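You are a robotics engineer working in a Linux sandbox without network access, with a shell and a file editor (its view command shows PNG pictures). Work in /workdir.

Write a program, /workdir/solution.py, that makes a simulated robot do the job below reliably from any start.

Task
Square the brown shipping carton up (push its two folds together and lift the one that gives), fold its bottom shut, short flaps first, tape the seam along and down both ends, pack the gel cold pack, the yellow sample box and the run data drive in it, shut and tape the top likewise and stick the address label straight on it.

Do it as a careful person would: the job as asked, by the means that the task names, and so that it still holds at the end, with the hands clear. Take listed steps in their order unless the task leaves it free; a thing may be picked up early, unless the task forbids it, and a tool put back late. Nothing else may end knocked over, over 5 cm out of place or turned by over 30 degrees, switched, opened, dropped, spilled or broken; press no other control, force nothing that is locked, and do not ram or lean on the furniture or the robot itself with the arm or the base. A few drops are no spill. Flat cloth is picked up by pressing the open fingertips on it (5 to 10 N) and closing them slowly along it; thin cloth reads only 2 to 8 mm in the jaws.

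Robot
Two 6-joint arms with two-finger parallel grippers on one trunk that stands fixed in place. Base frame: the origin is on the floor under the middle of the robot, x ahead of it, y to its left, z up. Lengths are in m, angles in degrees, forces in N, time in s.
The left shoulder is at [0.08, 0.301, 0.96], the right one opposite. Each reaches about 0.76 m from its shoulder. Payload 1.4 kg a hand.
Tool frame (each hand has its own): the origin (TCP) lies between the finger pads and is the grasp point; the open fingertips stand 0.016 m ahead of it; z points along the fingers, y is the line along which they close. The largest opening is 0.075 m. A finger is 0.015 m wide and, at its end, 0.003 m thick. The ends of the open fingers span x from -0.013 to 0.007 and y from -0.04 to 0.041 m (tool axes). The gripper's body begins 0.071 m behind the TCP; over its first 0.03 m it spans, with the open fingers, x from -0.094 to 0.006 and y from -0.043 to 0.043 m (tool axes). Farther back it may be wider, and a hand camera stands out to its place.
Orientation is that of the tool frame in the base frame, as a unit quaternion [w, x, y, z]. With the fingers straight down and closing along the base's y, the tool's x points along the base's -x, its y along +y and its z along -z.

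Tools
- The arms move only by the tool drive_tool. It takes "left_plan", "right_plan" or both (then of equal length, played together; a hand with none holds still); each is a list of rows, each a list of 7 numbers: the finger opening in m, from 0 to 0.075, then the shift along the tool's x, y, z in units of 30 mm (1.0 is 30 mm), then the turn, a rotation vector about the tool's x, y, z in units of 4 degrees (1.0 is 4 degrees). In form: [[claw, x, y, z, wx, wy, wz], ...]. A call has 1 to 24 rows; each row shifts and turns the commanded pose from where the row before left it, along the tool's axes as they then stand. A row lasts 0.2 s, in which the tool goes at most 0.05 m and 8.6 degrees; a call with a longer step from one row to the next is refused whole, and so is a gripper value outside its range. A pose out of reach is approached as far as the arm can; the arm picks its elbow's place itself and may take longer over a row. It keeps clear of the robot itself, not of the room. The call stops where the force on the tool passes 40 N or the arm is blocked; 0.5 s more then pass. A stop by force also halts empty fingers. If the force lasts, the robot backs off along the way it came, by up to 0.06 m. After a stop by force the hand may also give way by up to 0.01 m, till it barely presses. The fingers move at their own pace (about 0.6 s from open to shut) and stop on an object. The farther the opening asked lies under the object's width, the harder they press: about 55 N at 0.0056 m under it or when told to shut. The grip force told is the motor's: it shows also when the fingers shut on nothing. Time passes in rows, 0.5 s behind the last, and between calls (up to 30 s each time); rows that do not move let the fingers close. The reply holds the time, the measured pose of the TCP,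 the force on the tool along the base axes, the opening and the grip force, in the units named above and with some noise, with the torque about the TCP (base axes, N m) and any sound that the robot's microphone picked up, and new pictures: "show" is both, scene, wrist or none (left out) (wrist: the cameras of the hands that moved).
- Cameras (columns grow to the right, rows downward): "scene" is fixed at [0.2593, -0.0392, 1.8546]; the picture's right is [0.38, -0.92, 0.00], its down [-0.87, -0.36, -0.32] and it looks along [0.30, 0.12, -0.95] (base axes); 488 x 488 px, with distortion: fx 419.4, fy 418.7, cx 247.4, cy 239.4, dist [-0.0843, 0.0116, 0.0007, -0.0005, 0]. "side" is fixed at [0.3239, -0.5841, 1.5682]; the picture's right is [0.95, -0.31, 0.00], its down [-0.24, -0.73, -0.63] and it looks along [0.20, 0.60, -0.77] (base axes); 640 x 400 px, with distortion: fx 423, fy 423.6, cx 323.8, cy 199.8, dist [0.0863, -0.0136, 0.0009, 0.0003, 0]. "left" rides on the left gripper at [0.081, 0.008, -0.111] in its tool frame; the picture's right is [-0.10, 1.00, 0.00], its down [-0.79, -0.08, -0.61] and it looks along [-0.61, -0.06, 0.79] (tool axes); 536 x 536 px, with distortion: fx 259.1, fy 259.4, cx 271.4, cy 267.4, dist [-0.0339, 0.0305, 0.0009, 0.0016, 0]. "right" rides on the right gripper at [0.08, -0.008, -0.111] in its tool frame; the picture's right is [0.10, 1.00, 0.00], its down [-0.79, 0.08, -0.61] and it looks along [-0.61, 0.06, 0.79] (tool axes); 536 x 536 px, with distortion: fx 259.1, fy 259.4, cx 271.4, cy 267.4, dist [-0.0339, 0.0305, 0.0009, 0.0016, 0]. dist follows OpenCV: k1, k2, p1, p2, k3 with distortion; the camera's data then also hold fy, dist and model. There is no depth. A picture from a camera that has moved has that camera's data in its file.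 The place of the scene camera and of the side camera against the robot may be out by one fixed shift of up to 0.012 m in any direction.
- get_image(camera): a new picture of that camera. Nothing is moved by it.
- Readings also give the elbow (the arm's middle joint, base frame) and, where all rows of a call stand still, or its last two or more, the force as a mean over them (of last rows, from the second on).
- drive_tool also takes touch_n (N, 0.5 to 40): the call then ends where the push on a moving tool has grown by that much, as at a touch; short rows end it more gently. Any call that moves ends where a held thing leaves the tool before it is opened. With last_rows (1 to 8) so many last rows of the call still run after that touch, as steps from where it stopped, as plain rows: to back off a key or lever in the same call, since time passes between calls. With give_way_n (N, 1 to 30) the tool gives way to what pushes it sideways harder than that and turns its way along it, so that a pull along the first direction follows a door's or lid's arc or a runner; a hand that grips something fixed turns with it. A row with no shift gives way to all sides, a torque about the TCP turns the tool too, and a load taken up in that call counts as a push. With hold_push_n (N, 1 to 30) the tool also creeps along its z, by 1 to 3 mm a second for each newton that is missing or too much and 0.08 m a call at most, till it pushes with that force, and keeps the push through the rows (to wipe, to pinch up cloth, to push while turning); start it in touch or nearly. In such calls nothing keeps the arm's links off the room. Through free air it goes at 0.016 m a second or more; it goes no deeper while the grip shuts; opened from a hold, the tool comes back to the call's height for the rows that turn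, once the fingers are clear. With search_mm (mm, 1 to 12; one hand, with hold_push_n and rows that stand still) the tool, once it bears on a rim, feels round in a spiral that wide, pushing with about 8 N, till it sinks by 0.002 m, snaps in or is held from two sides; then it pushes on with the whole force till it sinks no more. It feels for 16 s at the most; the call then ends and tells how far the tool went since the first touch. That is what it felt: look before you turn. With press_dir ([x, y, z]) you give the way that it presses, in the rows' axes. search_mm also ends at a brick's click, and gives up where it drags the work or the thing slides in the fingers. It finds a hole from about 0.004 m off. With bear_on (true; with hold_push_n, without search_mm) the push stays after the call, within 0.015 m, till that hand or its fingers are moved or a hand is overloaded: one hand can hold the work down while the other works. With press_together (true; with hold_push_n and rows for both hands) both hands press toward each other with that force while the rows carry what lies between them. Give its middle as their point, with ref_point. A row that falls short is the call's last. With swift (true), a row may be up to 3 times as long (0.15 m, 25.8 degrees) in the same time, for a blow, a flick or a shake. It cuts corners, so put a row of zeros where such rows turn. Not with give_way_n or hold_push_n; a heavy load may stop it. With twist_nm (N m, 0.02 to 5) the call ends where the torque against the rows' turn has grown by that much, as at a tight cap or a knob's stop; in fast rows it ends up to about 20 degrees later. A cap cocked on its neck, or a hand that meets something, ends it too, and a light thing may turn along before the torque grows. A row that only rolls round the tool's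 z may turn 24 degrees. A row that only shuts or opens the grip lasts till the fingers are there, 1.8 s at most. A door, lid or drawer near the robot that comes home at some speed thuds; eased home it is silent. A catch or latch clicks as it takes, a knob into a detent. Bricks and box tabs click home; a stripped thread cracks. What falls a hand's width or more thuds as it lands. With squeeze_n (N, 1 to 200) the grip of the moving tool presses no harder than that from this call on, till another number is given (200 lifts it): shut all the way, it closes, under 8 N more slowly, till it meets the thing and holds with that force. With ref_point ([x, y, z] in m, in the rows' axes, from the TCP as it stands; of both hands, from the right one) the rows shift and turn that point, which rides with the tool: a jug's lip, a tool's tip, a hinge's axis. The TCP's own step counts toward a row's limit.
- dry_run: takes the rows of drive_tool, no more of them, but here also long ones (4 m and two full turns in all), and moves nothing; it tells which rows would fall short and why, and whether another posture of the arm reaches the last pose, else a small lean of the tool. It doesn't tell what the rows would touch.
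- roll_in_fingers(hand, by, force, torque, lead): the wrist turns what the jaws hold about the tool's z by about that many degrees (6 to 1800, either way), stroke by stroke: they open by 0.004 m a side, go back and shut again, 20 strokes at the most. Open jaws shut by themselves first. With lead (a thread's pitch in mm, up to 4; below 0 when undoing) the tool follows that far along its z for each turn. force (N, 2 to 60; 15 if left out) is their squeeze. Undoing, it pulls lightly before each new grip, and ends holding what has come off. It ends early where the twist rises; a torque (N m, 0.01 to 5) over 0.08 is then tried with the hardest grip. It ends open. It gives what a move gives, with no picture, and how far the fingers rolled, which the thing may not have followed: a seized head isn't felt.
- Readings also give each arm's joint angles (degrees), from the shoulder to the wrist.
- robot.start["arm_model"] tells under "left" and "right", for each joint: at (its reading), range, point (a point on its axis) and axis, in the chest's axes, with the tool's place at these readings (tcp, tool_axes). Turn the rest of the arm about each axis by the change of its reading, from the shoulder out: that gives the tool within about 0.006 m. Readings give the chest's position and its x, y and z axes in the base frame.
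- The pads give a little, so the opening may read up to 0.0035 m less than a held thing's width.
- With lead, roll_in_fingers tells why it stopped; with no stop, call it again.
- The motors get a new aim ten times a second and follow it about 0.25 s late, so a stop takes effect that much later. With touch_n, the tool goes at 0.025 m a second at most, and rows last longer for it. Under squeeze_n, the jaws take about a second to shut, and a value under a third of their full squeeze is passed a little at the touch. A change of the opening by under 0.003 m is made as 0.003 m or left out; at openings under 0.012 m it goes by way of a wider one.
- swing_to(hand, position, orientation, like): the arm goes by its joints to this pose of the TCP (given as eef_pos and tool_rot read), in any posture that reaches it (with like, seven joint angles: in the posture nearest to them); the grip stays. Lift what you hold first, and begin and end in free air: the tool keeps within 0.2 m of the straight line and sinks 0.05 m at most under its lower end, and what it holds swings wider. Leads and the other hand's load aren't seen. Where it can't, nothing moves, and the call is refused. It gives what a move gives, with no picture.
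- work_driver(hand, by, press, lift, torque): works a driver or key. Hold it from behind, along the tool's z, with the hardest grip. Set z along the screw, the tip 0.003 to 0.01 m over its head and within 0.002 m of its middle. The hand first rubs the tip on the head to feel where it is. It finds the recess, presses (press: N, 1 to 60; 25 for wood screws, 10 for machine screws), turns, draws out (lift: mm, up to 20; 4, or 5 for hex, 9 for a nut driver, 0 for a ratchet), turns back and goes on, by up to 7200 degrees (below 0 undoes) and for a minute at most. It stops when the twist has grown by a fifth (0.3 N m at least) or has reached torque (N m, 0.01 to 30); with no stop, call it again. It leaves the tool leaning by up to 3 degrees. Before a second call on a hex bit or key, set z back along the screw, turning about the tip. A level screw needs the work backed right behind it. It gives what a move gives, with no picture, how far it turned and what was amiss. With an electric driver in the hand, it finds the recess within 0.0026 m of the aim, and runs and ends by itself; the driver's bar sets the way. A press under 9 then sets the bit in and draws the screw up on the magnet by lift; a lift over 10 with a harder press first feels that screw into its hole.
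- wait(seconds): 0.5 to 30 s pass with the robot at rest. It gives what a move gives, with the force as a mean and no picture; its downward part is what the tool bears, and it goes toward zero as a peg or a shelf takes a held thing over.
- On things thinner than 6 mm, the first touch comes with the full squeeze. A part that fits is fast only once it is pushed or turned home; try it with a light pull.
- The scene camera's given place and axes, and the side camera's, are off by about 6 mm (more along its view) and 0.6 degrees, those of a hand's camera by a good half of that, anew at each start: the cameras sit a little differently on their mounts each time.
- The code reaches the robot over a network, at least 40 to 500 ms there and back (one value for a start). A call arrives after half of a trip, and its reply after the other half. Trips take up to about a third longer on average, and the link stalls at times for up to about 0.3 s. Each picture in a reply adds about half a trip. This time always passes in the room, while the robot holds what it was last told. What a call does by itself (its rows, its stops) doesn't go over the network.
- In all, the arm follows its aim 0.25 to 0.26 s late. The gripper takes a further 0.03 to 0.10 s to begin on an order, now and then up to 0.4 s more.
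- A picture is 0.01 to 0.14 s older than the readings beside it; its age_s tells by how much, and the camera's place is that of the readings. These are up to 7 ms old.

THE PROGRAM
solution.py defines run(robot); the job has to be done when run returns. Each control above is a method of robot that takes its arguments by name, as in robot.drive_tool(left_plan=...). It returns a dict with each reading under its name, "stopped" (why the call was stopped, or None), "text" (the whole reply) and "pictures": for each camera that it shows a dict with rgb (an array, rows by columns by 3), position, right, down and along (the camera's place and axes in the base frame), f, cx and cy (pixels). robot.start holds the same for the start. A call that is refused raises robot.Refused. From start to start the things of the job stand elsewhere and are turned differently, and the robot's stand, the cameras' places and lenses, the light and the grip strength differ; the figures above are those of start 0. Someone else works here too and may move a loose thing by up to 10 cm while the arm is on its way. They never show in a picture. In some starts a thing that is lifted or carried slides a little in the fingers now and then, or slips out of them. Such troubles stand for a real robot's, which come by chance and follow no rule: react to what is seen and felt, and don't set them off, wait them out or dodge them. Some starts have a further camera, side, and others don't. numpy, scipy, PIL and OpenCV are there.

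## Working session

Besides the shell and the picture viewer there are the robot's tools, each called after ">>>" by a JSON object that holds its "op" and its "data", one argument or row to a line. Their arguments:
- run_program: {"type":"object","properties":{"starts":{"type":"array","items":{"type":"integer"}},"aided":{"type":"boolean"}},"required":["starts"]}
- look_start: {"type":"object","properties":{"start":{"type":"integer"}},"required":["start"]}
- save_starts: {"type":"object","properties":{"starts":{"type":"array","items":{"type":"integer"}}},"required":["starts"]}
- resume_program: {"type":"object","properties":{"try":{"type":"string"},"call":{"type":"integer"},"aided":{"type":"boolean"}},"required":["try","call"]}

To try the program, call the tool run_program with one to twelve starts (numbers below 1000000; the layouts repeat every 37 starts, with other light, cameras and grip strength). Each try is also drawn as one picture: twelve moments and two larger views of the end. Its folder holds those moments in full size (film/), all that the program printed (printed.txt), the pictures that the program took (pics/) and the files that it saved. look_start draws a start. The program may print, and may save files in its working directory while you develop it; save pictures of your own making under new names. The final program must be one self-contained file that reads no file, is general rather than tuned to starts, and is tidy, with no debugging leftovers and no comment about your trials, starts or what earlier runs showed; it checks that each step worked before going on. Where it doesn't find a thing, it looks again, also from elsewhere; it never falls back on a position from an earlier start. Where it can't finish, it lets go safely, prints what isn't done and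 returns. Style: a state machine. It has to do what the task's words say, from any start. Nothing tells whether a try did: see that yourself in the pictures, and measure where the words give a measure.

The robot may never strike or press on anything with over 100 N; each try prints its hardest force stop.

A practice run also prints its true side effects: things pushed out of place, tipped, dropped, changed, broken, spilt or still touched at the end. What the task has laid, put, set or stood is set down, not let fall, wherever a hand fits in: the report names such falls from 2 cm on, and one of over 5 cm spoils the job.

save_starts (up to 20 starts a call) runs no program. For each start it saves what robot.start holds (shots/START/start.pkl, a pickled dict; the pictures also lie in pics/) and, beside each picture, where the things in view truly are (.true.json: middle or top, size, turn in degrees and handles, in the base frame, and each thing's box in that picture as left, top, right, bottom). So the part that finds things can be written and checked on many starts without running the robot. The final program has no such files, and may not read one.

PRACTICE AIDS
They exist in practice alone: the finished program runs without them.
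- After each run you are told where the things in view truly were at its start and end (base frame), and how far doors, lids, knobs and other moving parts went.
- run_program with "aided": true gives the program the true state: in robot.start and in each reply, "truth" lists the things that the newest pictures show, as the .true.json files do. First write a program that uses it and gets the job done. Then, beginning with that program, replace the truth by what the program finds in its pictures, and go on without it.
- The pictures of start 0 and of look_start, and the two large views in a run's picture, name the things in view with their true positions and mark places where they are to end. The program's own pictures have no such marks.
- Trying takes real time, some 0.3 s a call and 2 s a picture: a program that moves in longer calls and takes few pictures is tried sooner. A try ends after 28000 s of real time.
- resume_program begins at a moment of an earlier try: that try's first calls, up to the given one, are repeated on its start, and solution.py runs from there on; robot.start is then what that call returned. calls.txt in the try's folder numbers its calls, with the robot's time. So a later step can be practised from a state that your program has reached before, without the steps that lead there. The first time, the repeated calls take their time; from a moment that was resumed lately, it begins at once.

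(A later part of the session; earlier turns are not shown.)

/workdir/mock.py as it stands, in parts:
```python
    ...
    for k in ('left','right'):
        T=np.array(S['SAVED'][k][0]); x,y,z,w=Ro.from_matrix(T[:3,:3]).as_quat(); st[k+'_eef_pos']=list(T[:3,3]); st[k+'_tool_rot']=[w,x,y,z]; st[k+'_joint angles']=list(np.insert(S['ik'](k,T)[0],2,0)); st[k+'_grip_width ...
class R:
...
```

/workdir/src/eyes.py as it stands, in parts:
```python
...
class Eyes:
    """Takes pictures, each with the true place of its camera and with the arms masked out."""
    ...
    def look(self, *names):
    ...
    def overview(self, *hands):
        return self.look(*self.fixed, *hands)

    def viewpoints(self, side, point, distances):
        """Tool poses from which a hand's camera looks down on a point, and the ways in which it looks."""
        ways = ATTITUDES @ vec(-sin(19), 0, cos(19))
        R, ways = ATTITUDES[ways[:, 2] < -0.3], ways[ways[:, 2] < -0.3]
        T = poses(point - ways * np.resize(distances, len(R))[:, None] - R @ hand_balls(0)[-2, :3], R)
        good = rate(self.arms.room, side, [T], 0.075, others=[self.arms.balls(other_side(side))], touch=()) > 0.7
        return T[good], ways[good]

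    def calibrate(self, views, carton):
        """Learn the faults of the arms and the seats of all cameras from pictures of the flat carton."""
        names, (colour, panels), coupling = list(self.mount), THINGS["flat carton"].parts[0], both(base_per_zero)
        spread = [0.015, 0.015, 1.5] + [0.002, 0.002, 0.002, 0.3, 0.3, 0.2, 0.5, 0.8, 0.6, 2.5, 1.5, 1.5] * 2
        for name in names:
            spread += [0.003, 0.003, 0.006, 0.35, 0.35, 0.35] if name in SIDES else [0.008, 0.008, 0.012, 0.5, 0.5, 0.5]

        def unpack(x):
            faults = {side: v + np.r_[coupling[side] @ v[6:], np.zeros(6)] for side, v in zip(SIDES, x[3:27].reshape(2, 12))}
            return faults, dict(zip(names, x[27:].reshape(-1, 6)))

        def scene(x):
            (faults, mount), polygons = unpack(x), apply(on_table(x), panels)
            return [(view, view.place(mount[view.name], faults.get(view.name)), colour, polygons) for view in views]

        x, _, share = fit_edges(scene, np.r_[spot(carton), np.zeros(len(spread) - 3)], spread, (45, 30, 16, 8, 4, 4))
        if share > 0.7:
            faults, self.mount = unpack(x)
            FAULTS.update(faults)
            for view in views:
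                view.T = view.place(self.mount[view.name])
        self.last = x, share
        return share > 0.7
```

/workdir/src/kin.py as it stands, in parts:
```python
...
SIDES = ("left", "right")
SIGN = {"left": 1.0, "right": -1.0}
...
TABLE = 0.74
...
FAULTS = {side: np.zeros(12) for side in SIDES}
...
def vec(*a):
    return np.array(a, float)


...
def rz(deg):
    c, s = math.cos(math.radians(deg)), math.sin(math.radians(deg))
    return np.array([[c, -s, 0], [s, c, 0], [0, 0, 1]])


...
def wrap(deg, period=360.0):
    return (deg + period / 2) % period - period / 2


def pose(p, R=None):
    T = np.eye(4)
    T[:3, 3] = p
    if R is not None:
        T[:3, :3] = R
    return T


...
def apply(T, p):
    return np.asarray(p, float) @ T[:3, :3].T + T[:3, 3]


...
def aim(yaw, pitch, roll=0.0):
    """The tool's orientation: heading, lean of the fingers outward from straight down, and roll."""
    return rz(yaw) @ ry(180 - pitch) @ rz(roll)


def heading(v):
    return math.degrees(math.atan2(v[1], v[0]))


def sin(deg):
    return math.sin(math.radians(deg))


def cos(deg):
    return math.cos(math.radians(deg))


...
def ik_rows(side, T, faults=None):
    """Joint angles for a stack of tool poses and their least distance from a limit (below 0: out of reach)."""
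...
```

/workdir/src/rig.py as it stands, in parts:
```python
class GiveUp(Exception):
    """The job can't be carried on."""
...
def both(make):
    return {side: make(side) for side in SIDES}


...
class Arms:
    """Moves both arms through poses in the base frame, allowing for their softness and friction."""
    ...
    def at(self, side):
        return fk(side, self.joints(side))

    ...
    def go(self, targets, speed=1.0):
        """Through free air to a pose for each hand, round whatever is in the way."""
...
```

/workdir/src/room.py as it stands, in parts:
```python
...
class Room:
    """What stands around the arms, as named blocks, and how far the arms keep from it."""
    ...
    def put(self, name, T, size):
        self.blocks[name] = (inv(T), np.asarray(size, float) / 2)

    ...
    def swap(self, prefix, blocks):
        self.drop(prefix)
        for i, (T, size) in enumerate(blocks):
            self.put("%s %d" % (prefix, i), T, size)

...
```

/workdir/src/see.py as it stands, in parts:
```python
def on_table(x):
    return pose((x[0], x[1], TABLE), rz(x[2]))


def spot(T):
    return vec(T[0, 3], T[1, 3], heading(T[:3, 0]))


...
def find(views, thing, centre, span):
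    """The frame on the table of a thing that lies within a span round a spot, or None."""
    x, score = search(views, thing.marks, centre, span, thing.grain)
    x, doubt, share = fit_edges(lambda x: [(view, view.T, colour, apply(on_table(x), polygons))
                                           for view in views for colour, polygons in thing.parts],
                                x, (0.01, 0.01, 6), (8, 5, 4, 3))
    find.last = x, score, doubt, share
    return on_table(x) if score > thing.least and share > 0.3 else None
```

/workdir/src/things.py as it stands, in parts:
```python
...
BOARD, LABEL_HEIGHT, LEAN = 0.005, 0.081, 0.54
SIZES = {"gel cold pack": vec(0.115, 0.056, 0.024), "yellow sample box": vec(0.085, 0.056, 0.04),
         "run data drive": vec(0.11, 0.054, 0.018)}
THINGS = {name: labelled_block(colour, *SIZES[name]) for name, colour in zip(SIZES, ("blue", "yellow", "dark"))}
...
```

View /workdir/v/a.png

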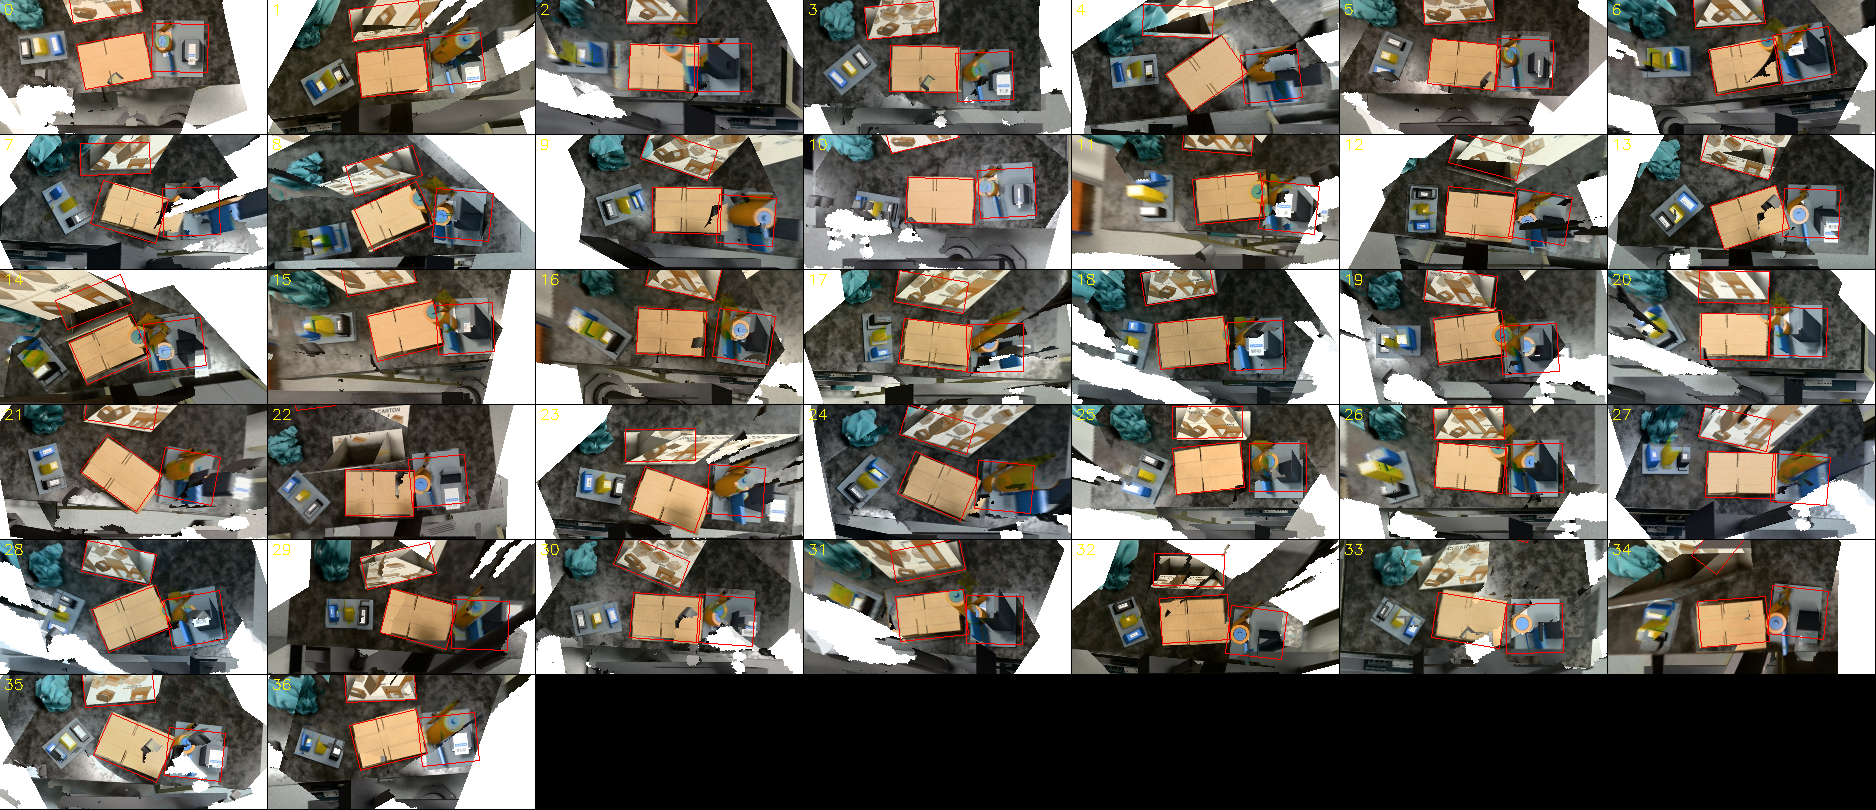

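```bash
cd /workdir && mv src/e2[0-5].py src/x0.py src/x2.py old/ && cp src/x1.py old/x1.py && python - <<'EOF'
s=open('src/eyes.py').read()
s=s.replace('''    def calibrate(self''','''    def lookout(self, side, point, distance, swerve=0.0, dip=60.0):
        """A tool pose that shows a point from the arm's own side, or from so many degrees round it."""
        wanted = rz(heading(point - vec(0.06, 0.3 * SIGN[side], 0)) + swerve) @ vec(cos(dip), 0, -sin(dip))
        T, ways = self.viewpoints(side, point, distance)
        if not len(T):
            return self.arms.at(side)
        return T[np.argmax(ways @ wanted - np.abs(ik_rows(side, T)[0][:, 5]) / 600)]

    def tour(self, side, point, count):
        """Pictures of a point from postures that differ as much as may be."""
        T, ways = self.viewpoints(side, point, np.random.default_rng(0).uniform(0.32, 0.42, 97))
        T = T[ways[:, 2] < -0.6]
        Q = ik_rows(side, np.concatenate([self.arms.at(side)[None], T]))[0] * vec(1.5, 1.5, 1, 1, 1, 0.6)
        chosen, views, last = [0], [], 0
        for _ in range(count):
            chosen.append(np.linalg.norm(Q[:, None] - Q[chosen], axis=2).min(1).argmax())
        for _ in range(count):
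            chosen.remove(last)
            last = min(chosen, key=lambda i: np.abs(Q[i] - Q[last]).max())
            self.arms.go({side: T[last - 1]})
            views += self.look(side)
        return views

    def calibrate(self''')
s=s.replace("        self.last = x, share\n","        self.last = x, share; log('calibration', share, x[:3], *FAULTS.values()) #D\n")
open('src/eyes.py','w').write(s)
s=open('src/see.py').read().replace("    find.last = x, score, doubt, share\n","    find.last = x, score, doubt, share #D\n"); open('src/see.py','w').write(s)
s=open('src/things.py').read()+'''
# Blocks (middle, size) that fill each thing, in its frame.
BULK = {name: [((0, 0, BOARD + size[2] / 2), size)] for name, size in SIZES.items()}
BULK["flat carton"] = [((0, -0.085, 0.007), (0.274, 0.412, 0.014))]
BULK["tape gun"] = [((0.005, 0, 0.034), (0.13, 0.024, 0.035)), ((0.13, 0.027, 0.034), (0.1, 0.1, 0.058)),
                    ((0.21, -0.02, 0.034), (0.08, 0.05, 0.058))]
BULK["address label"] = [((0.026, 0, 0.042), (0.12, 0.12, 0.078)), ((0, 0, LABEL_HEIGHT), (0.114, 0.076, 0.002))]
BULK["leaflet"] = [((0.1 + 0.012 * i, 0, 0.022 + 0.044 * i), (0.19 - 0.024 * i, 0.42, 0.044)) for i in range(6)]
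'''
open('src/things.py','w').write(s)
EOF
cat > src/bench.py <<'EOF'


class Bench:
    """The arms, the cameras and what is known of the things on the table."""

    def __init__(self, robot):
        FAULTS.update(both(lambda side: np.zeros(12)))
        self.room = Room()
        self.arms = Arms(robot, self.room)
        self.eyes = Eyes(self.arms)
        self.places = {}
        self.room.put("table", pose((0.7, 0, TABLE - 0.05)), (1.1, 2, 0.1))
        self.room.put("unseen low", pose((0.7, 0, TABLE)), (1, 2, 0.2))
        self.room.put("unseen far", pose((1.1, 0, TABLE)), (1, 2, 0.56))

    def note(self, name, F):
        self.places[name] = F
        self.room.swap(name, [(F @ pose(middle), size) for middle, size in BULK[name]])

    def stand_aside(self, *sides):
        self.arms.go({side: pose((0.2, 0.52 * SIGN[side], 1.02), aim(60 * SIGN[side], 10)) for side in sides})

    def look_at(self, point, sides, distance, swerve=0.0, dip=60.0):
        self.arms.go({side: self.eyes.lookout(side, point, distance, -swerve * SIGN[side], dip) for side in sides})
        return self.eyes.look(*sides)

    def calibrate(self):
        """Find the flat carton and measure the arms and cameras against it."""
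        for swerve in (0, 25, -20):
            views = self.look_at(vec(0.45, 0.05, TABLE), SIDES, 0.45, swerve)
            self.stand_aside("right")
            before = self.eyes.overview()
            sightings = (find(some, THINGS["flat carton"], vec(0.45, 0.1, 0), vec(0.25, 0.3, 70))
                         for some in (before, views[:1], views[1:]))
            carton = next((F for F in sightings if F is not None), None)
            if carton is None:
                continue
            for side in SIDES:
                views += self.eyes.tour(side, apply(carton, (0, -0.085, 0.01)), 6)
                self.stand_aside(side)
            after = self.eyes.overview()
            again = find(after, THINGS["flat carton"], spot(carton), vec(0.12, 0.12, 30))
            log('carton', spot(carton), again is not None and spot(again)) #D
            if (again is None or np.abs(again - carton).max() < 0.008) and self.eyes.calibrate(views + after, carton):
                return views + after
        raise GiveUp("the flat carton wasn't seen well enough")

    def survey(self):
        views = self.calibrate()
        areas = [(["flat carton"], SIDES, vec(0.45, 0.1, 0), vec(0.25, 0.3, 70)),
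                 (["leaflet"], SIDES, vec(0.7, 0.1, 0), vec(0.2, 0.3, 35)),
                 (list(SIZES), ["left"], vec(0.45, 0.5, 0), vec(0.3, 0.3, 90)),
                 (["tape gun", "address label"], ["right"], vec(0.42, -0.36, 0), vec(0.27, 0.3, 50))]
        for names, sides, centre, span in areas:
            for swerve, dip in ((0, 70), (35, 60), (-35, 60)):
                near = self.look_at(vec(*centre[:2], TABLE), sides, 0.48, swerve, dip)
                for name in names:
                    F = find(views[-len(self.eyes.fixed):] + near, THINGS[name], centre, span)
                    self.told(name, F) #D
                    if F is not None:
                        self.note(name, F)
                names = [name for name in names if name not in self.places]
                if not names:
                    break
EOF
cat > src/dev.py <<'EOF'


import pickle, time, base64, zlib, traceback
from PIL import Image
LOG = open('log.txt', 'w'); DEV = dict(n=0, pic=0, T={}, fresh={})
def log(*a):
    print(*[np.round(x, 3).tolist() if isinstance(x, np.ndarray) else (round(float(x), 3) if isinstance(x, (float, np.floating)) else x) for x in a], file=LOG, flush=True)
_call = Arms.call
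def call(s, name, **a):
    try: r = _call(s, name, **a)
    except s.robot.Refused as e: log('  >>refused', name, str(e)[:150]); raise
    DEV['n'] += 1
    for t in r.get('truth', []): k = t['name'].replace('brown shipping carton ', ''); DEV['T'][k] = t; DEV['fresh'][k] = DEV['n']
    extra = [l for l in r['text'].split('\n') if not l.startswith(('time', 'left_', 'right_', 'chest', 'stops so')) and 'allow a turn' not in l and l != 'heard: rip']
    if extra and name != 'get_image': log('  >>#%d' % DEV['n'], [e[:200] for e in extra])
    for c, p in (r.get('pictures') or {}).items():
        DEV['pic'] += 1; f = 'p%03d_%s' % (DEV['pic'], c); Image.fromarray(p['rgb']).save(f + '.png', compress_level=1)
        pickle.dump(dict({k: v for k, v in p.items() if k != 'rgb'}, r={k: v for k, v in s.reply.items() if k not in ('pictures', 'arm_model')}, T=DEV['T'], fresh=DEV['fresh'], n=DEV['n'], state=DEV.get('state'), faults=FAULTS, mount=DEV['job'].eyes.mount, load=s.room.load), open(f + '.pkl', 'wb'))
    return r
Arms.call = call
def true_spot(n):
    T = DEV['T']; k = {'flat carton': 'brown shipping carton', 'tape gun': 'blue tape gun', 'leaflet': 'carton leaflet'}.get(n, n)
    if k not in T or DEV['fresh'][k] < DEV['n'] - 4: return None
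    t = T[k]
    if n == 'tape gun': return vec(*t['handles'][0][:2], heading(np.array(t['centre']) - t['handles'][0]) - 10.5)
    x = vec(*t['centre'][:2], t['yaw'] + (0 if n in SIZES else 90))
    return spot(on_table(x) @ pose((-0.091, 0, 0))) if n == 'leaflet' else x
def told(s, n, F):
    x, score, doubt, share = find.last; t = true_spot(n); e = None if t is None else vec(*(x - t)[:2] * 1000, wrap(x[2] - t[2], 180)).round()
    log('!! find' if F is None or (e is not None and np.abs(e).max() > 7) else 'find', n, 'p%d' % DEV['pic'], x, 'err', e, round(float(score), 2), round(float(share), 2), F is not None)
Bench.told = told
EOF
cat > b.sh <<'EOF'
#!/bin/sh
# b.sh [extra files]: dev build with logging
cd /workdir/src; cat $(cat order) dev.py > ../solution.py; cd ..; [ $# -gt 0 ] && cat "$@" >> solution.py; python3 -m py_compile solution.py
EOF
echo kin.py cam.py room.py rig.py touch.py see.py things.py eyes.py bench.py > src/order
cat > /tmp/e.py <<'EOF'
def run(robot):
    DEV['job'] = b = Bench(robot)
    try: b.survey()
    except Exception: log(traceback.format_exc()[-500:])
    log('cpu', time.process_time(), b.arms.reply['time'])
EOF
sed -i "1a def log(*a): pass" lib.py
./b.sh /tmp/e.py; sed -i "s/S\['ik'\](k,T)\[0\]/S['ik'](k,T,S['AS_READ'])[0]/" mock.py; python mock.py 3 v | cut -c1-200
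```

```text
sim time 213
carton [0.488, 0.161, -0.048] [0.488, 0.16, -0.059]
calibration 0.587 [0.48, 0.171, 0.39] [0.0, 0.0, 0.0, 0.0, 0.0, 0.0, 0.0, 0.0, 0.0, 0.0, 0.0, 0.0] [0.0, 0.0, 0.0, 0.0, 0.0, 0.0, 0.0, 0.0, 0.0, 0.0, 0.0, 0.0]
carton [0.486, 0.161, -1.48] [0.488, 0.16, -0.058]
carton [0.489, 0.16, -0.058] [0.488, 0.16, -0.049]
calibration 0.61 [0.479, 0.171, 0.358] [0.0, 0.0, 0.0, 0.0, 0.0, 0.0, 0.0, 0.0, 0.0, 0.0, 0.0, 0.0] [0.0, 0.0, 0.0, 0.0, 0.0, 0.0, 0.0, 0.0, 0.0, 0.0, 0.0, 0.0]
Traceback (most recent call last):
  File "solution.py", line 1080, in run
    try: b.survey()
         ~~~~~~~~^^
  File "solution.py", line 1031, in survey
    views = self.calibrate()
  File "solution.py", line 1028, in calibrate
    raise GiveUp("the flat carton wasn't seen well enough")
s.GiveUp: the flat carton wasn't seen well enough

cpu 7.842 212.7
```

```bash
cd /workdir && sed -i 's/x, (0.01, 0.01, 6), (8, 5, 4, 3))/x, (0.01, 0.01, 6), (9, 8, 5, 4, 3))/' src/see.py && ./b.sh /tmp/e.py
```

```text
(no output)
```

>>> {"op": "run_program", "data": {
  "starts": [22,33,8,14,20,0],
  "aided": true
}}

```text
start 22: the program ran to its end; ended at 100 s after 55 calls; force stops 0; side effects: none; picture: runs/049_start22/film.png
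truly, at the start (base frame, m): gel cold pack middle [0.412, 0.656, 0.757], turned 142.0 degrees; brown shipping carton inside top [0.323, 0.219, 0.828], turned -91.0 degrees; yellow sample box middle [0.348, 0.59, 0.765], turned 139.0 degrees; run data drive middle [0.284, 0.524, 0.754], turned 135.0 degrees; address label middle [0.4, -0.3, 0.821], turned -85.0 degrees; brown shipping carton back bottom flap middle [0.272, 0.049, 0.752], turned to 0.0 degrees (shut 90.0, open 0.0); brown shipping carton back wall middle [0.366, 0.048, 0.752], turned to 178.0 degrees (shut 90.0, open 0.0); brown shipping carton left bottom flap middle [0.278, 0.254, 0.749], turned to 0.0 degrees (shut 90.0, open 0.0); brown shipping carton front bottom flap middle [0.273, 0.219, 0.742], turned to 0.0 degrees (shut 90.0, open 0.0); brown shipping carton right top flap middle [0.455, 0.012, 0.745], turned to -0.0 degrees (shut 90.0, open 0.0); brown shipping carton back top flap middle [0.459, 0.047, 0.752], turned to 0.0 degrees (shut 90.0, open 0.0); brown shipping carton left wall middle [0.368, 0.253, 0.749], turned to 2.0 degrees (shut 90.0, open 0.0); blue tape gun middle [0.43, -0.142, 0.774], turned 15.0 degrees; brown shipping carton left top flap middle [0.458, 0.253, 0.749], turned to 0.0 degrees (shut 90.0, open 0.0); brown shipping carton front top flap middle [0.461, 0.217, 0.742], turned to 0.0 degrees (shut 90.0, open 0.0); packing tool board middle [0.448, -0.22, 0.742], turned -85.0 degrees
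truly, at the end (base frame, m): gel cold pack middle [0.412, 0.656, 0.757], turned 142.0 degrees; brown shipping carton inside top [0.323, 0.219, 0.828], turned -91.0 degrees; yellow sample box middle [0.348, 0.59, 0.765], turned 139.0 degrees; run data drive middle [0.284, 0.524, 0.754], turned 135.0 degrees; address label middle [0.4, -0.3, 0.821], turned -85.0 degrees; label feeder middle [0.426, -0.297, 0.782], turned -85.0 degrees; packing tool board middle [0.448, -0.22, 0.742], turned -85.0 degrees; blue tape gun middle [0.43, -0.142, 0.774], turned 15.0 degrees
truly, parts that move: brown shipping carton back bottom flap turns from 90 (shut) to 0 (open) degrees: 0 at the start, 0 to 0 on the way, 0 at the end; brown shipping carton back wall turns from 90 (shut) to 0 (open) degrees: 178 at the start, 178 to 178 on the way, 178 at the end; brown shipping carton left bottom flap turns from 90 (shut) to 0 (open) degrees: 0 at the start, 0 to 0 on the way, 0 at the end; brown shipping carton front bottom flap turns from 90 (shut) to 0 (open) degrees: 0 at the start, 0 to 0 on the way, 0 at the end; brown shipping carton right top flap turns from 90 (shut) to 0 (open) degrees: -0 at the start, -0 to -0 on the way, -0 at the end; brown shipping carton back top flap turns from 90 (shut) to 0 (open) degrees: 0 at the start, 0 to 0 on the way, 0 at the end; brown shipping carton left wall turns from 90 (shut) to 0 (open) degrees: 2 at the start, 2 to 2 on the way, 2 at the end; brown shipping carton left top flap turns from 90 (shut) to 0 (open) degrees: 0 at the start, 0 to 0 on the way, 0 at the end

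start 33: the program ran to its end; ended at 212 s after 118 calls; force stops 0; side effects: none; picture: runs/049_start33/film.png
truly, at the start (base frame, m): brown shipping carton middle [0.433, 0.112, 0.742], turned -99.0 degrees; gel cold pack middle [0.355, 0.402, 0.757], turned -26.0 degrees; brown shipping carton inside top [0.389, 0.119, 0.828], turned -99.0 degrees; yellow sample box middle [0.404, 0.479, 0.765], turned -29.0 degrees; run data drive middle [0.453, 0.557, 0.754], turned -33.0 degrees; address label middle [0.318, -0.442, 0.821], turned -89.0 degrees; brown shipping carton back bottom flap middle [0.314, -0.041, 0.752], turned to 0.0 degrees (shut 90.0, open 0.0); brown shipping carton back wall middle [0.407, -0.056, 0.752], turned to 178.0 degrees (shut 90.0, open 0.0); brown shipping carton front bottom flap middle [0.34, 0.127, 0.742], turned to 0.0 degrees (shut 90.0, open 0.0); brown shipping carton left bottom flap middle [0.35, 0.161, 0.749], turned to 0.0 degrees (shut 90.0, open 0.0); brown shipping carton left wall middle [0.438, 0.147, 0.749], turned to 2.0 degrees (shut 90.0, open 0.0); brown shipping carton back top flap middle [0.5, -0.07, 0.752], turned to 0.0 degrees (shut 90.0, open 0.0); blue tape gun middle [0.36, -0.287, 0.774], turned 11.0 degrees; brown shipping carton front top flap middle [0.526, 0.098, 0.742], turned to 0.0 degrees (shut 90.0, open 0.0); outgoing goods board middle [0.404, 0.479, 0.742], turned -32.0 degrees; brown shipping carton left top flap middle [0.527, 0.133, 0.749], turned to 0.0 degrees (shut 90.0, open 0.0)
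truly, at the end (base frame, m): brown shipping carton middle [0.433, 0.112, 0.742], turned -99.0 degrees; gel cold pack middle [0.355, 0.402, 0.757], turned -26.0 degrees; brown shipping carton inside top [0.389, 0.119, 0.828], turned -99.0 degrees; yellow sample box middle [0.404, 0.479, 0.765], turned -29.0 degrees; run data drive middle [0.453, 0.557, 0.754], turned -33.0 degrees; address label middle [0.318, -0.442, 0.821], turned -89.0 degrees; label feeder middle [0.344, -0.441, 0.782], turned -89.0 degrees; outgoing goods board middle [0.404, 0.479, 0.742], turned -32.0 degrees; packing tool board middle [0.372, -0.366, 0.742], turned -89.0 degrees; blue tape gun middle [0.36, -0.287, 0.774], turned 11.0 degrees
truly, parts that move: brown shipping carton back bottom flap turns from 90 (shut) to 0 (open) degrees: 0 at the start, 0 to 0 on the way, 0 at the end; brown shipping carton back wall turns from 90 (shut) to 0 (open) degrees: 178 at the start, 178 to 178 on the way, 178 at the end; brown shipping carton front bottom flap turns from 90 (shut) to 0 (open) degrees: 0 at the start, 0 to 0 on the way, 0 at the end; brown shipping carton left bottom flap turns from 90 (shut) to 0 (open) degrees: 0 at the start, 0 to 0 on the way, 0 at the end; brown shipping carton left wall turns from 90 (shut) to 0 (open) degrees: 2 at the start, 2 to 2 on the way, 2 at the end; brown shipping carton back top flap turns from 90 (shut) to 0 (open) degrees: 0 at the start, 0 to 0 on the way, 0 at the end; brown shipping carton front top flap turns from 90 (shut) to 0 (open) degrees: 0 at the start, 0 to 0 on the way, 0 at the end; brown shipping carton left top flap turns from 90 (shut) to 0 (open) degrees: 0 at the start, 0 to 0 on the way, 0 at the end

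start 8: the program ran to its end; ended at 97 s after 53 calls; force stops 0; side effects: none; picture: runs/049_start8/film.png
truly, at the start (base frame, m): brown shipping carton middle [0.382, 0.119, 0.742], turned -66.0 degrees; gel cold pack middle [0.293, 0.345, 0.757], turned 17.0 degrees; brown shipping carton inside top [0.341, 0.1, 0.828], turned -66.0 degrees; yellow sample box middle [0.276, 0.435, 0.765], turned 14.0 degrees; run data drive middle [0.259, 0.525, 0.754], turned 10.0 degrees; address label middle [0.36, -0.436, 0.821], turned -95.0 degrees; label feeder middle [0.386, -0.438, 0.782], turned -95.0 degrees; blue tape gun middle [0.417, -0.286, 0.774], turned 5.0 degrees; packing tool board middle [0.421, -0.365, 0.742], turned -95.0 degrees; outgoing goods board middle [0.276, 0.435, 0.742], turned 11.0 degrees; brown shipping carton left wall middle [0.367, 0.151, 0.749], turned to 2.0 degrees (shut 90.0, open 0.0); brown shipping carton left bottom flap middle [0.285, 0.114, 0.749], turned to 0.0 degrees (shut 90.0, open 0.0); brown shipping carton right bottom flap middle [0.382, -0.105, 0.745], turned to -0.0 degrees (shut 90.0, open 0.0); brown shipping carton left top flap middle [0.45, 0.187, 0.749], turned to 0.0 degrees (shut 90.0, open 0.0); brown shipping carton back bottom flap middle [0.364, -0.075, 0.752], turned to 0.0 degrees (shut 90.0, open 0.0); brown shipping carton front bottom flap middle [0.296, 0.081, 0.742], turned to 0.0 degrees (shut 90.0, open 0.0)
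truly, at the end (base frame, m): brown shipping carton middle [0.382, 0.119, 0.742], turned -66.0 degrees; gel cold pack middle [0.293, 0.345, 0.757], turned 17.0 degrees; brown shipping carton inside top [0.341, 0.1, 0.828], turned -66.0 degrees; yellow sample box middle [0.276, 0.435, 0.765], turned 14.0 degrees; run data drive middle [0.259, 0.525, 0.754], turned 10.0 degrees; address label middle [0.36, -0.436, 0.821], turned -95.0 degrees; outgoing goods board middle [0.276, 0.435, 0.742], turned 11.0 degrees; label feeder middle [0.386, -0.438, 0.782], turned -95.0 degrees; blue tape gun middle [0.417, -0.286, 0.774], turned 5.0 degrees; packing tool board middle [0.421, -0.365, 0.742], turned -95.0 degrees; brown shipping carton left top flap middle [0.45, 0.187, 0.749], turned to 0.0 degrees (shut 90.0, open 0.0); brown shipping carton left wall middle [0.367, 0.151, 0.749], turned to 2.0 degrees (shut 90.0, open 0.0); brown shipping carton right bottom flap middle [0.382, -0.105, 0.745], turned to -0.0 degrees (shut 90.0, open 0.0); brown shipping carton back bottom flap middle [0.364, -0.075, 0.752], turned to 0.0 degrees (shut 90.0, open 0.0); brown shipping carton left bottom flap middle [0.285, 0.114, 0.749], turned to 0.0 degrees (shut 90.0, open 0.0); brown shipping carton front top flap middle [0.467, 0.156, 0.742], turned to 0.0 degrees (shut 90.0, open 0.0)
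truly, parts that move: brown shipping carton left wall turns from 90 (shut) to 0 (open) degrees: 2 at the start, 2 to 2 on the way, 2 at the end; brown shipping carton left bottom flap turns from 90 (shut) to 0 (open) degrees: 0 at the start, 0 to 0 on the way, 0 at the end; brown shipping carton right bottom flap turns from 90 (shut) to 0 (open) degrees: -0 at the start, -0 to -0 on the way, -0 at the end; brown shipping carton left top flap turns from 90 (shut) to 0 (open) degrees: 0 at the start, 0 to 0 on the way, 0 at the end; brown shipping carton back bottom flap turns from 90 (shut) to 0 (open) degrees: 0 at the start, 0 to 0 on the way, 0 at the end; brown shipping carton front bottom flap turns from 90 (shut) to 0 (open) degrees: 0 at the start, 0 to 0 on the way, 0 at the end; brown shipping carton front top flap turns from 90 (shut) to 0 (open) degrees: 0 at the start, 0 to 0 on the way, 0 at the end; brown shipping carton back wall turns from 90 (shut) to 0 (open) degrees: 178 at the start, 178 to 178 on the way, 178 at the end

start 14: the program ran to its end; ended at 105 s after 49 calls; force stops 0; side effects: none; picture: runs/049_start14/film.png
truly, at the start (base frame, m): brown shipping carton middle [0.39, 0.223, 0.742], turned -66.0 degrees; gel cold pack middle [0.412, 0.591, 0.757], turned 136.0 degrees; brown shipping carton inside top [0.349, 0.205, 0.828], turned -66.0 degrees; yellow sample box middle [0.341, 0.533, 0.765], turned 132.0 degrees; run data drive middle [0.27, 0.474, 0.754], turned 129.0 degrees; address label middle [0.406, -0.328, 0.821], turned -83.0 degrees; brown shipping carton back bottom flap middle [0.373, 0.029, 0.752], turned to 0.0 degrees (shut 90.0, open 0.0); brown shipping carton right bottom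 flap middle [0.391, -0.001, 0.745], turned to -0.0 degrees (shut 90.0, open 0.0); brown shipping carton front bottom flap middle [0.304, 0.185, 0.742], turned to 0.0 degrees (shut 90.0, open 0.0); brown shipping carton back wall middle [0.459, 0.068, 0.752], turned to 178.0 degrees (shut 90.0, open 0.0); brown shipping carton left bottom flap middle [0.293, 0.218, 0.749], turned to 0.0 degrees (shut 90.0, open 0.0); outgoing goods board middle [0.341, 0.533, 0.742], turned 129.0 degrees; blue tape gun middle [0.43, -0.17, 0.774], turned 17.0 degrees; brown shipping carton left wall middle [0.376, 0.255, 0.749], turned to 2.0 degrees (shut 90.0, open 0.0); brown shipping carton back top flap middle [0.545, 0.106, 0.752], turned to 0.0 degrees (shut 90.0, open 0.0); brown shipping carton right top flap middle [0.555, 0.072, 0.745], turned to -0.0 degrees (shut 90.0, open 0.0)
truly, at the end (base frame, m): brown shipping carton middle [0.39, 0.223, 0.742], turned -66.0 degrees; gel cold pack middle [0.412, 0.591, 0.757], turned 136.0 degrees; brown shipping carton inside top [0.349, 0.205, 0.828], turned -66.0 degrees; yellow sample box middle [0.341, 0.533, 0.765], turned 132.0 degrees; run data drive middle [0.27, 0.474, 0.754], turned 129.0 degrees; address label middle [0.406, -0.328, 0.821], turned -83.0 degrees; outgoing goods board middle [0.341, 0.533, 0.742], turned 129.0 degrees; label feeder middle [0.432, -0.325, 0.782], turned -83.0 degrees; brown shipping carton left wall middle [0.376, 0.255, 0.749], turned to 2.0 degrees (shut 90.0, open 0.0); brown shipping carton left bottom flap middle [0.293, 0.218, 0.749], turned to 0.0 degrees (shut 90.0, open 0.0); brown shipping carton left top flap middle [0.458, 0.291, 0.749], turned to 0.0 degrees (shut 90.0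, open 0.0); packing tool board middle [0.451, -0.247, 0.742], turned -83.0 degrees; blue tape gun middle [0.43, -0.17, 0.774], turned 17.0 degrees; brown shipping carton front bottom flap middle [0.304, 0.185, 0.742], turned to 0.0 degrees (shut 90.0, open 0.0); brown shipping carton front top flap middle [0.476, 0.261, 0.742], turned to 0.0 degrees (shut 90.0, open 0.0)
truly, parts that move: brown shipping carton back bottom flap turns from 90 (shut) to 0 (open) degrees: 0 at the start, 0 to 0 on the way, 0 at the end; brown shipping carton right bottom flap turns from 90 (shut) to 0 (open) degrees: -0 at the start, -0 to -0 on the way, -0 at the end; brown shipping carton front bottom flap turns from 90 (shut) to 0 (open) degrees: 0 at the start, 0 to 0 on the way, 0 at the end; brown shipping carton back wall turns from 90 (shut) to 0 (open) degrees: 178 at the start, 178 to 178 on the way, 178 at the end; brown shipping carton left bottom flap turns from 90 (shut) to 0 (open) degrees: 0 at the start, 0 to 0 on the way, 0 at the end; brown shipping carton left wall turns from 90 (shut) to 0 (open) degrees: 2 at the start, 2 to 2 on the way, 2 at the end; brown shipping carton back top flap turns from 90 (shut) to 0 (open) degrees: 0 at the start, 0 to 0 on the way, 0 at the end; brown shipping carton right top flap turns from 90 (shut) to 0 (open) degrees: -0 at the start, -0 to -0 on the way, -0 at the end

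start 20: the program ran to its end; ended at 95 s after 51 calls; force stops 0; side effects: none; picture: runs/049_start20/film.png
truly, at the start (base frame, m): gel cold pack middle [0.623, 0.53, 0.757], turned 127.0 degrees; brown shipping carton inside top [0.466, 0.127, 0.828], turned -91.0 degrees; yellow sample box middle [0.544, 0.483, 0.765], turned 124.0 degrees; run data drive middle [0.465, 0.436, 0.754], turned 120.0 degrees; address label middle [0.475, -0.414, 0.821], turned -91.0 degrees; brown shipping carton back bottom flap middle [0.414, -0.042, 0.752], turned to 0.0 degrees (shut 90.0, open 0.0); brown shipping carton right bottom flap middle [0.417, -0.077, 0.745], turned to -0.0 degrees (shut 90.0, open 0.0); brown shipping carton front bottom flap middle [0.417, 0.128, 0.742], turned to 0.0 degrees (shut 90.0, open 0.0); brown shipping carton back wall middle [0.508, -0.044, 0.752], turned to 178.0 degrees (shut 90.0, open 0.0); brown shipping carton left bottom flap middle [0.422, 0.163, 0.749], turned to 0.0 degrees (shut 90.0, open 0.0); brown shipping carton right wall middle [0.507, -0.079, 0.745], turned to 2.0 degrees (shut 90.0, open 0.0); brown shipping carton left wall middle [0.512, 0.161, 0.749], turned to 2.0 degrees (shut 90.0, open 0.0); brown shipping carton back top flap middle [0.601, -0.046, 0.752], turned to 0.0 degrees (shut 90.0, open 0.0); blue tape gun middle [0.522, -0.261, 0.774], turned 9.0 degrees; outgoing goods board middle [0.544, 0.483, 0.742], turned 121.0 degrees; brown shipping carton front top flap middle [0.605, 0.124, 0.742], turned to 0.0 degrees (shut 90.0, open 0.0)
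truly, at the end (base frame, m): brown shipping carton middle [0.511, 0.126, 0.742], turned -91.0 degrees; gel cold pack middle [0.623, 0.53, 0.757], turned 127.0 degrees; brown shipping carton inside top [0.466, 0.127, 0.828], turned -91.0 degrees; yellow sample box middle [0.544, 0.483, 0.765], turned 124.0 degrees; run data drive middle [0.465, 0.436, 0.754], turned 120.0 degrees; address label middle [0.475, -0.414, 0.821], turned -91.0 degrees; label feeder middle [0.501, -0.414, 0.782], turned -91.0 degrees; outgoing goods board middle [0.544, 0.483, 0.742], turned 121.0 degrees; blue tape gun middle [0.522, -0.261, 0.774], turned 9.0 degrees; packing tool board middle [0.532, -0.34, 0.742], turned -91.0 degrees; brown shipping carton left bottom flap middle [0.422, 0.163, 0.749], turned to 0.0 degrees (shut 90.0, open 0.0); brown shipping carton right bottom flap middle [0.417, -0.077, 0.745], turned to -0.0 degrees (shut 90.0, open 0.0)
truly, parts that move: brown shipping carton back bottom flap turns from 90 (shut) to 0 (open) degrees: 0 at the start, 0 to 0 on the way, 0 at the end; brown shipping carton right bottom flap turns from 90 (shut) to 0 (open) degrees: -0 at the start, -0 to -0 on the way, -0 at the end; brown shipping carton front bottom flap turns from 90 (shut) to 0 (open) degrees: 0 at the start, 0 to 0 on the way, 0 at the end; brown shipping carton back wall turns from 90 (shut) to 0 (open) degrees: 178 at the start, 178 to 178 on the way, 178 at the end; brown shipping carton left bottom flap turns from 90 (shut) to 0 (open) degrees: 0 at the start, 0 to 0 on the way, 0 at the end; brown shipping carton right wall turns from 90 (shut) to 0 (open) degrees: 2 at the start, 2 to 2 on the way, 2 at the end; brown shipping carton left wall turns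 from 90 (shut) to 0 (open) degrees: 2 at the start, 2 to 2 on the way, 2 at the end; brown shipping carton back top flap turns from 90 (shut) to 0 (open) degrees: 0 at the start, 0 to 0 on the way, 0 at the end

start 0: the program ran to its end; ended at 157 s after 85 calls; force stops 0; side effects: none; picture: runs/049_start0/film.png
truly, at the start (base frame, m): brown shipping carton middle [0.522, 0.199, 0.742], turned -80.0 degrees; gel cold pack middle [0.635, 0.452, 0.757], turned 14.0 degrees; brown shipping carton inside top [0.479, 0.191, 0.828], turned -80.0 degrees; yellow sample box middle [0.623, 0.543, 0.765], turned 10.0 degrees; run data drive middle [0.612, 0.634, 0.754], turned 7.0 degrees; address label middle [0.559, -0.351, 0.821], turned -91.0 degrees; brown shipping carton back bottom flap middle [0.461, 0.015, 0.752], turned to 0.0 degrees (shut 90.0, open 0.0); brown shipping carton right bottom flap middle [0.471, -0.019, 0.745], turned to -0.0 degrees (shut 90.0, open 0.0); brown shipping carton front bottom flap middle [0.43, 0.182, 0.742], turned to 0.0 degrees (shut 90.0, open 0.0); brown shipping carton left bottom flap middle [0.428, 0.217, 0.749], turned to 0.0 degrees (shut 90.0, open 0.0); brown shipping carton back wall middle [0.553, 0.032, 0.752], turned to 178.0 degrees (shut 90.0, open 0.0); brown shipping carton right wall middle [0.559, -0.003, 0.745], turned to 2.0 degrees (shut 90.0, open 0.0); brown shipping carton left wall middle [0.516, 0.233, 0.749], turned to 2.0 degrees (shut 90.0, open 0.0); brown shipping carton back top flap middle [0.645, 0.049, 0.752], turned to 0.0 degrees (shut 90.0, open 0.0); brown shipping carton right top flap middle [0.648, 0.013, 0.745], turned to -0.0 degrees (shut 90.0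, open 0.0); blue tape gun middle [0.606, -0.198, 0.774], turned 9.0 degrees
truly, at the end (base frame, m): brown shipping carton middle [0.522, 0.199, 0.742], turned -80.0 degrees; gel cold pack middle [0.635, 0.452, 0.757], turned 14.0 degrees; brown shipping carton inside top [0.479, 0.191, 0.828], turned -80.0 degrees; yellow sample box middle [0.623, 0.543, 0.765], turned 10.0 degrees; run data drive middle [0.612, 0.634, 0.754], turned 7.0 degrees; address label middle [0.559, -0.351, 0.821], turned -91.0 degrees; brown shipping carton left bottom flap middle [0.428, 0.217, 0.749], turned to 0.0 degrees (shut 90.0, open 0.0); brown shipping carton front bottom flap middle [0.43, 0.182, 0.742], turned to 0.0 degrees (shut 90.0, open 0.0); brown shipping carton left wall middle [0.516, 0.233, 0.749], turned to 2.0 degrees (shut 90.0, open 0.0); brown shipping carton left top flap middle [0.605, 0.25, 0.749], turned to 0.0 degrees (shut 90.0, open 0.0); label feeder middle [0.585, -0.351, 0.782], turned -91.0 degrees
truly, parts that move: brown shipping carton back bottom flap turns from 90 (shut) to 0 (open) degrees: 0 at the start, 0 to 0 on the way, 0 at the end; brown shipping carton right bottom flap turns from 90 (shut) to 0 (open) degrees: -0 at the start, -0 to -0 on the way, -0 at the end; brown shipping carton front bottom flap turns from 90 (shut) to 0 (open) degrees: 0 at the start, 0 to 0 on the way, 0 at the end; brown shipping carton left bottom flap turns from 90 (shut) to 0 (open) degrees: 0 at the start, 0 to 0 on the way, 0 at the end; brown shipping carton back wall turns from 90 (shut) to 0 (open) degrees: 178 at the start, 178 to 178 on the way, 178 at the end; brown shipping carton right wall turns from 90 (shut) to 0 (open) degrees: 2 at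 the start, 2 to 2 on the way, 2 at the end; brown shipping carton left wall turns from 90 (shut) to 0 (open) degrees: 2 at the start, 2 to 2 on the way, 2 at the end; brown shipping carton back top flap turns from 90 (shut) to 0 (open) degrees: 0 at the start, 0 to 0 on the way, 0 at the end
```

```bash
cd /workdir; cat > l.sh <<'EOF'
#!/bin/bash
# l.sh RUN [grep pattern]
cd /workdir; for d in runs/${1}*; do echo "== $d"; grep -E "${2:-.}" $d/log.txt | sed 's/\.0,/,/g; s/\.0\]/]/g; s/, / /g; s/-0 /0 /g; s/None/-/g; s/\([ [-]\)0\./\1./g' | cut -c1-${W:-200}; done
EOF
./l.sh 049 | cut -c1-150
```

```text
== runs/049_start0
carton [.514 .194 11.288] [.514 .2 10.779]
carton [.515 .194 11.042] [.514 .201 10.76]
calibration .918 [.518 .2 10.619] [.023 .001 -.003 .352 -.46 .066 .005 .193 .997 5.388 -1.082 -2.169] [.002 -.001 .001 -.464 -1.404 .168 .013 1.233 .3
find flat carton p38 [.518 .2 10.619] err [-4 1 1] .88 .98 True
  >>#77 ['left hand out of reach approached as far as the arm can: row 4 (row 4: the arm would meet the other arm; short by .006 m and .0 degrees)']
find leaflet p40 [.796 .155 9.532] err - .83 .66 True
find gel cold pack p41 [.632 .457 13.662] err [-3 5 -0] .8 .93 True
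find yellow sample box p41 [.62 .549 9.911] err [-3 6 -0] .64 .9 True
find run data drive p41 [.607 .639 5.711] err [-5 5 -1] .74 .76 True
find tape gun p42 [.513 -.23 11.084] err [-3 -1 3] .61 .78 True
find address label p42 [.556 -.347 -.874] err [-3 4 0] .56 .89 True
cpu 7.246 156.9
== runs/049_start14
carton [.391 .231 24.311] [.391 .231 24.323]
calibration .917 [.391 .224 24.233] [-.002 0 -.001 .079 -.228 -.328 0 .325 -.402 -.378 1.684 1.842] [-.014 .001 .001 -.147 -.15 .884 0 .428 -.849 -3.0
find flat carton p20 [.391 .223 24.145] err - .83 .95 True
find leaflet p22 [.626 .201 21.994] err [2 0 -0] .72 .51 True
find gel cold pack p23 [.411 .593 -43.626] err [-1 2 0] .7 .83 True
find yellow sample box p23 [.341 .535 -48.291] err [0 2 -0] .74 .92 True
find run data drive p23 [.271 .476 -51.04] err [1 2 -0] .8 .61 True
find tape gun p24 [.349 -.216 18.548] err [3 -1 1] .83 .85 True
find address label p24 [.408 -.327 7.608] err [2 1 1] .77 .92 True
cpu 5.395 104.1
== runs/049_start20
carton [.502 .127 -.75] [.502 .127 -.705]
calibration .915 [.508 .127 -.478] [.004 0 0 -.021 .271 -.102 0 -.234 .412 .682 1.338 3.899] [.01 -.001 -.003 -.211 -.083 .122 0 .143 -.385 3.318 -.41
find flat carton p20 [.507 .128 -.071] err [-4 2 1] .9 .91 True
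  >>#43 ['right hand out of reach approached as far as the arm can: row 11 (row 11: joint 4 at its end (1 is at the shoulder); short by .03 m and 7.0 
find leaflet p22 [.715 .05 -1.311] err [-3 3 -0] .82 .6 True
find gel cold pack p23 [.623 .534 -55.595] err [0 4 -3] .68 .87 True
find yellow sample box p23 [.543 .486 -55.407] err [-1 3 1] .65 .84 True
find run data drive p23 [.463 .44 -60.208] err [-2 4 -0] .7 .76 True
find tape gun p24 [.432 -.292 10.162] err [0 0 2] .76 .93 True
find address label p24 [.475 -.41 -.819] err [0 4 0] .64 .99 True
cpu 5.639 94.3
== runs/049_start22
  >>#16 ['left hand out of reach approached as far as the arm can: row 2 (row 2: joint 4 at its end (1 is at the shoulder); short by .012 m and 8.0 de
  >>#18 ['left hand out of reach approached as far as the arm can: row 1 (row 1: joint 4 at its end (1 is at the shoulder); short by .01 m and 5.0 deg
  >>#20 ['left hand out of reach approached as far as the arm can: row 1 (row 1: joint 4 at its end (1 is at the shoulder); short by .009 m and 6.0 de
carton [.375 .217 -.101] [.381 .217 -.53]
calibration .812 [.373 .214 -1.373] [.002 .002 .002 .754 -.7 .533 .013 .379 .718 -.032 -.189 .015] [-.006 -.001 .002 -.28 -.672 -.161 .003 .663 -.405 
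  >>#39 ['left hand out of reach approached as far as the arm can: row 1 (row 1: joint 4 at its end (1 is at the shoulder); short by .009 m and 6.0 de
find flat carton p20 [.372 .214 -.792] err - .83 .92 True
  >>#42 ['left hand out of reach approached as far as the arm can: row 1 (row 1: joint 4 at its end (1 is at the shoulder); short by .012 m and 7.0 de
!! find leaflet p22 [.897 .393 6.932] err - .72 .14 False
  >>#45 ['left hand out of reach approached as far as the arm can: row 1 (row 1: joint 4 at its end (1 is at the shoulder); short by .012 m and 7.0 de
!! find leaflet p24 [.893 .421 6.738] err - .72 .16 False
  >>#48 ['left hand out of reach approached as far as the arm can: row 1 (row 1: joint 4 at its end (1 is at the shoulder); short by .012 m and 7.0 de
!! find leaflet p26 [.897 .387 6.883] err - .72 .16 False
  >>#51 ['left hand out of reach approached as far as the arm can: row 1 (row 1: joint 4 at its end (1 is at the shoulder); short by .013 m and 7.0 de
!! find gel cold pack p27 [.421 .648 -39.385] err [9 -8 -1] .83 .95 True
!! find yellow sample box p27 [.356 .583 -41.878] err [8 -7 -1] .67 .89 True
find run data drive p27 [.29 .518 -44.804] err [6 -6 0] .74 .6 True
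find tape gun p28 [.35 -.186 15.086] err [6 -2 -0] .9 .93 True
find address label p28 [.403 -.302 4.768] err [3 -2 -0] .69 1.0 True
cpu 6.155 99.0
== runs/049_start33
carton [.447 .108 -9.695] [.444 .11 -8.968]
carton [.447 .108 -9.584] [.444 .11 -8.848]
  >>#77 ['right hand out of reach approached as far as the arm can: row 6 (row 6: the arm would meet the other arm; short by .009 m and 2.0 degrees)']
  >>#92 ["left hand out of reach approached as far as the arm can: row 21 (row 21: the arm can't take that pose from this posture; short by .031 m and
carton [.447 .108 -9.594] [.444 .109 -8.971]
Traceback (most recent call last):
  File "solution.py" line 1080 in run
    try: b.survey()
         ~~~~~~~~^^
  File "solution.py" line 1031 in survey
    views = self.calibrate()
  File "solution.py" line 1028 in calibrate
    raise GiveUp("the flat carton wasn't seen well enough")
<run_path>.GiveUp: the flat carton wasn't seen well enough
cpu 4.784 211.6
== runs/049_start8
  >>#2 ['right hand out of reach approached as far as the arm can: row 9 (row 9: the arm would meet the other arm; short by .026 m and 4.0 degrees)' '
  >>#5 ['the right forearm leant on something up to 7 N']
carton [.378 .137 23.214] [.378 .137 23.234]
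calibration .902 [.38 .12 23.977] [.011 0 -.003 .104 -.273 -.389 0 .152 -.113 3.127 1.267 .56] [-.012 .001 .001 -.329 -.751 1.534 .003 .533 -.254 -2.8
find flat carton p20 [.379 .12 23.992] err [-3 1 -0] .9 .95 True
  >>#45 ['left hand out of reach approached as far as the arm can: row 5 (row 5: the arm would meet the other arm; short by .033 m and 3.0 degrees)']
find leaflet p22 [.597 .085 17.213] err - .85 .62 True
find gel cold pack p23 [.29 .348 16.462] err [-3 3 -1] .78 .9 True
find yellow sample box p23 [.273 .439 12.609] err [-3 4 -1] .66 .72 True
find run data drive p23 [.257 .53 9.132] err [-2 5 -1] .67 .62 True
find tape gun p24 [.327 -.313 4.624] err [1 -2 -0] .91 .83 True
find address label p24 [.36 -.433 -4.896] err [0 3 0] .69 .82 True
cpu 5.456 96.1
```

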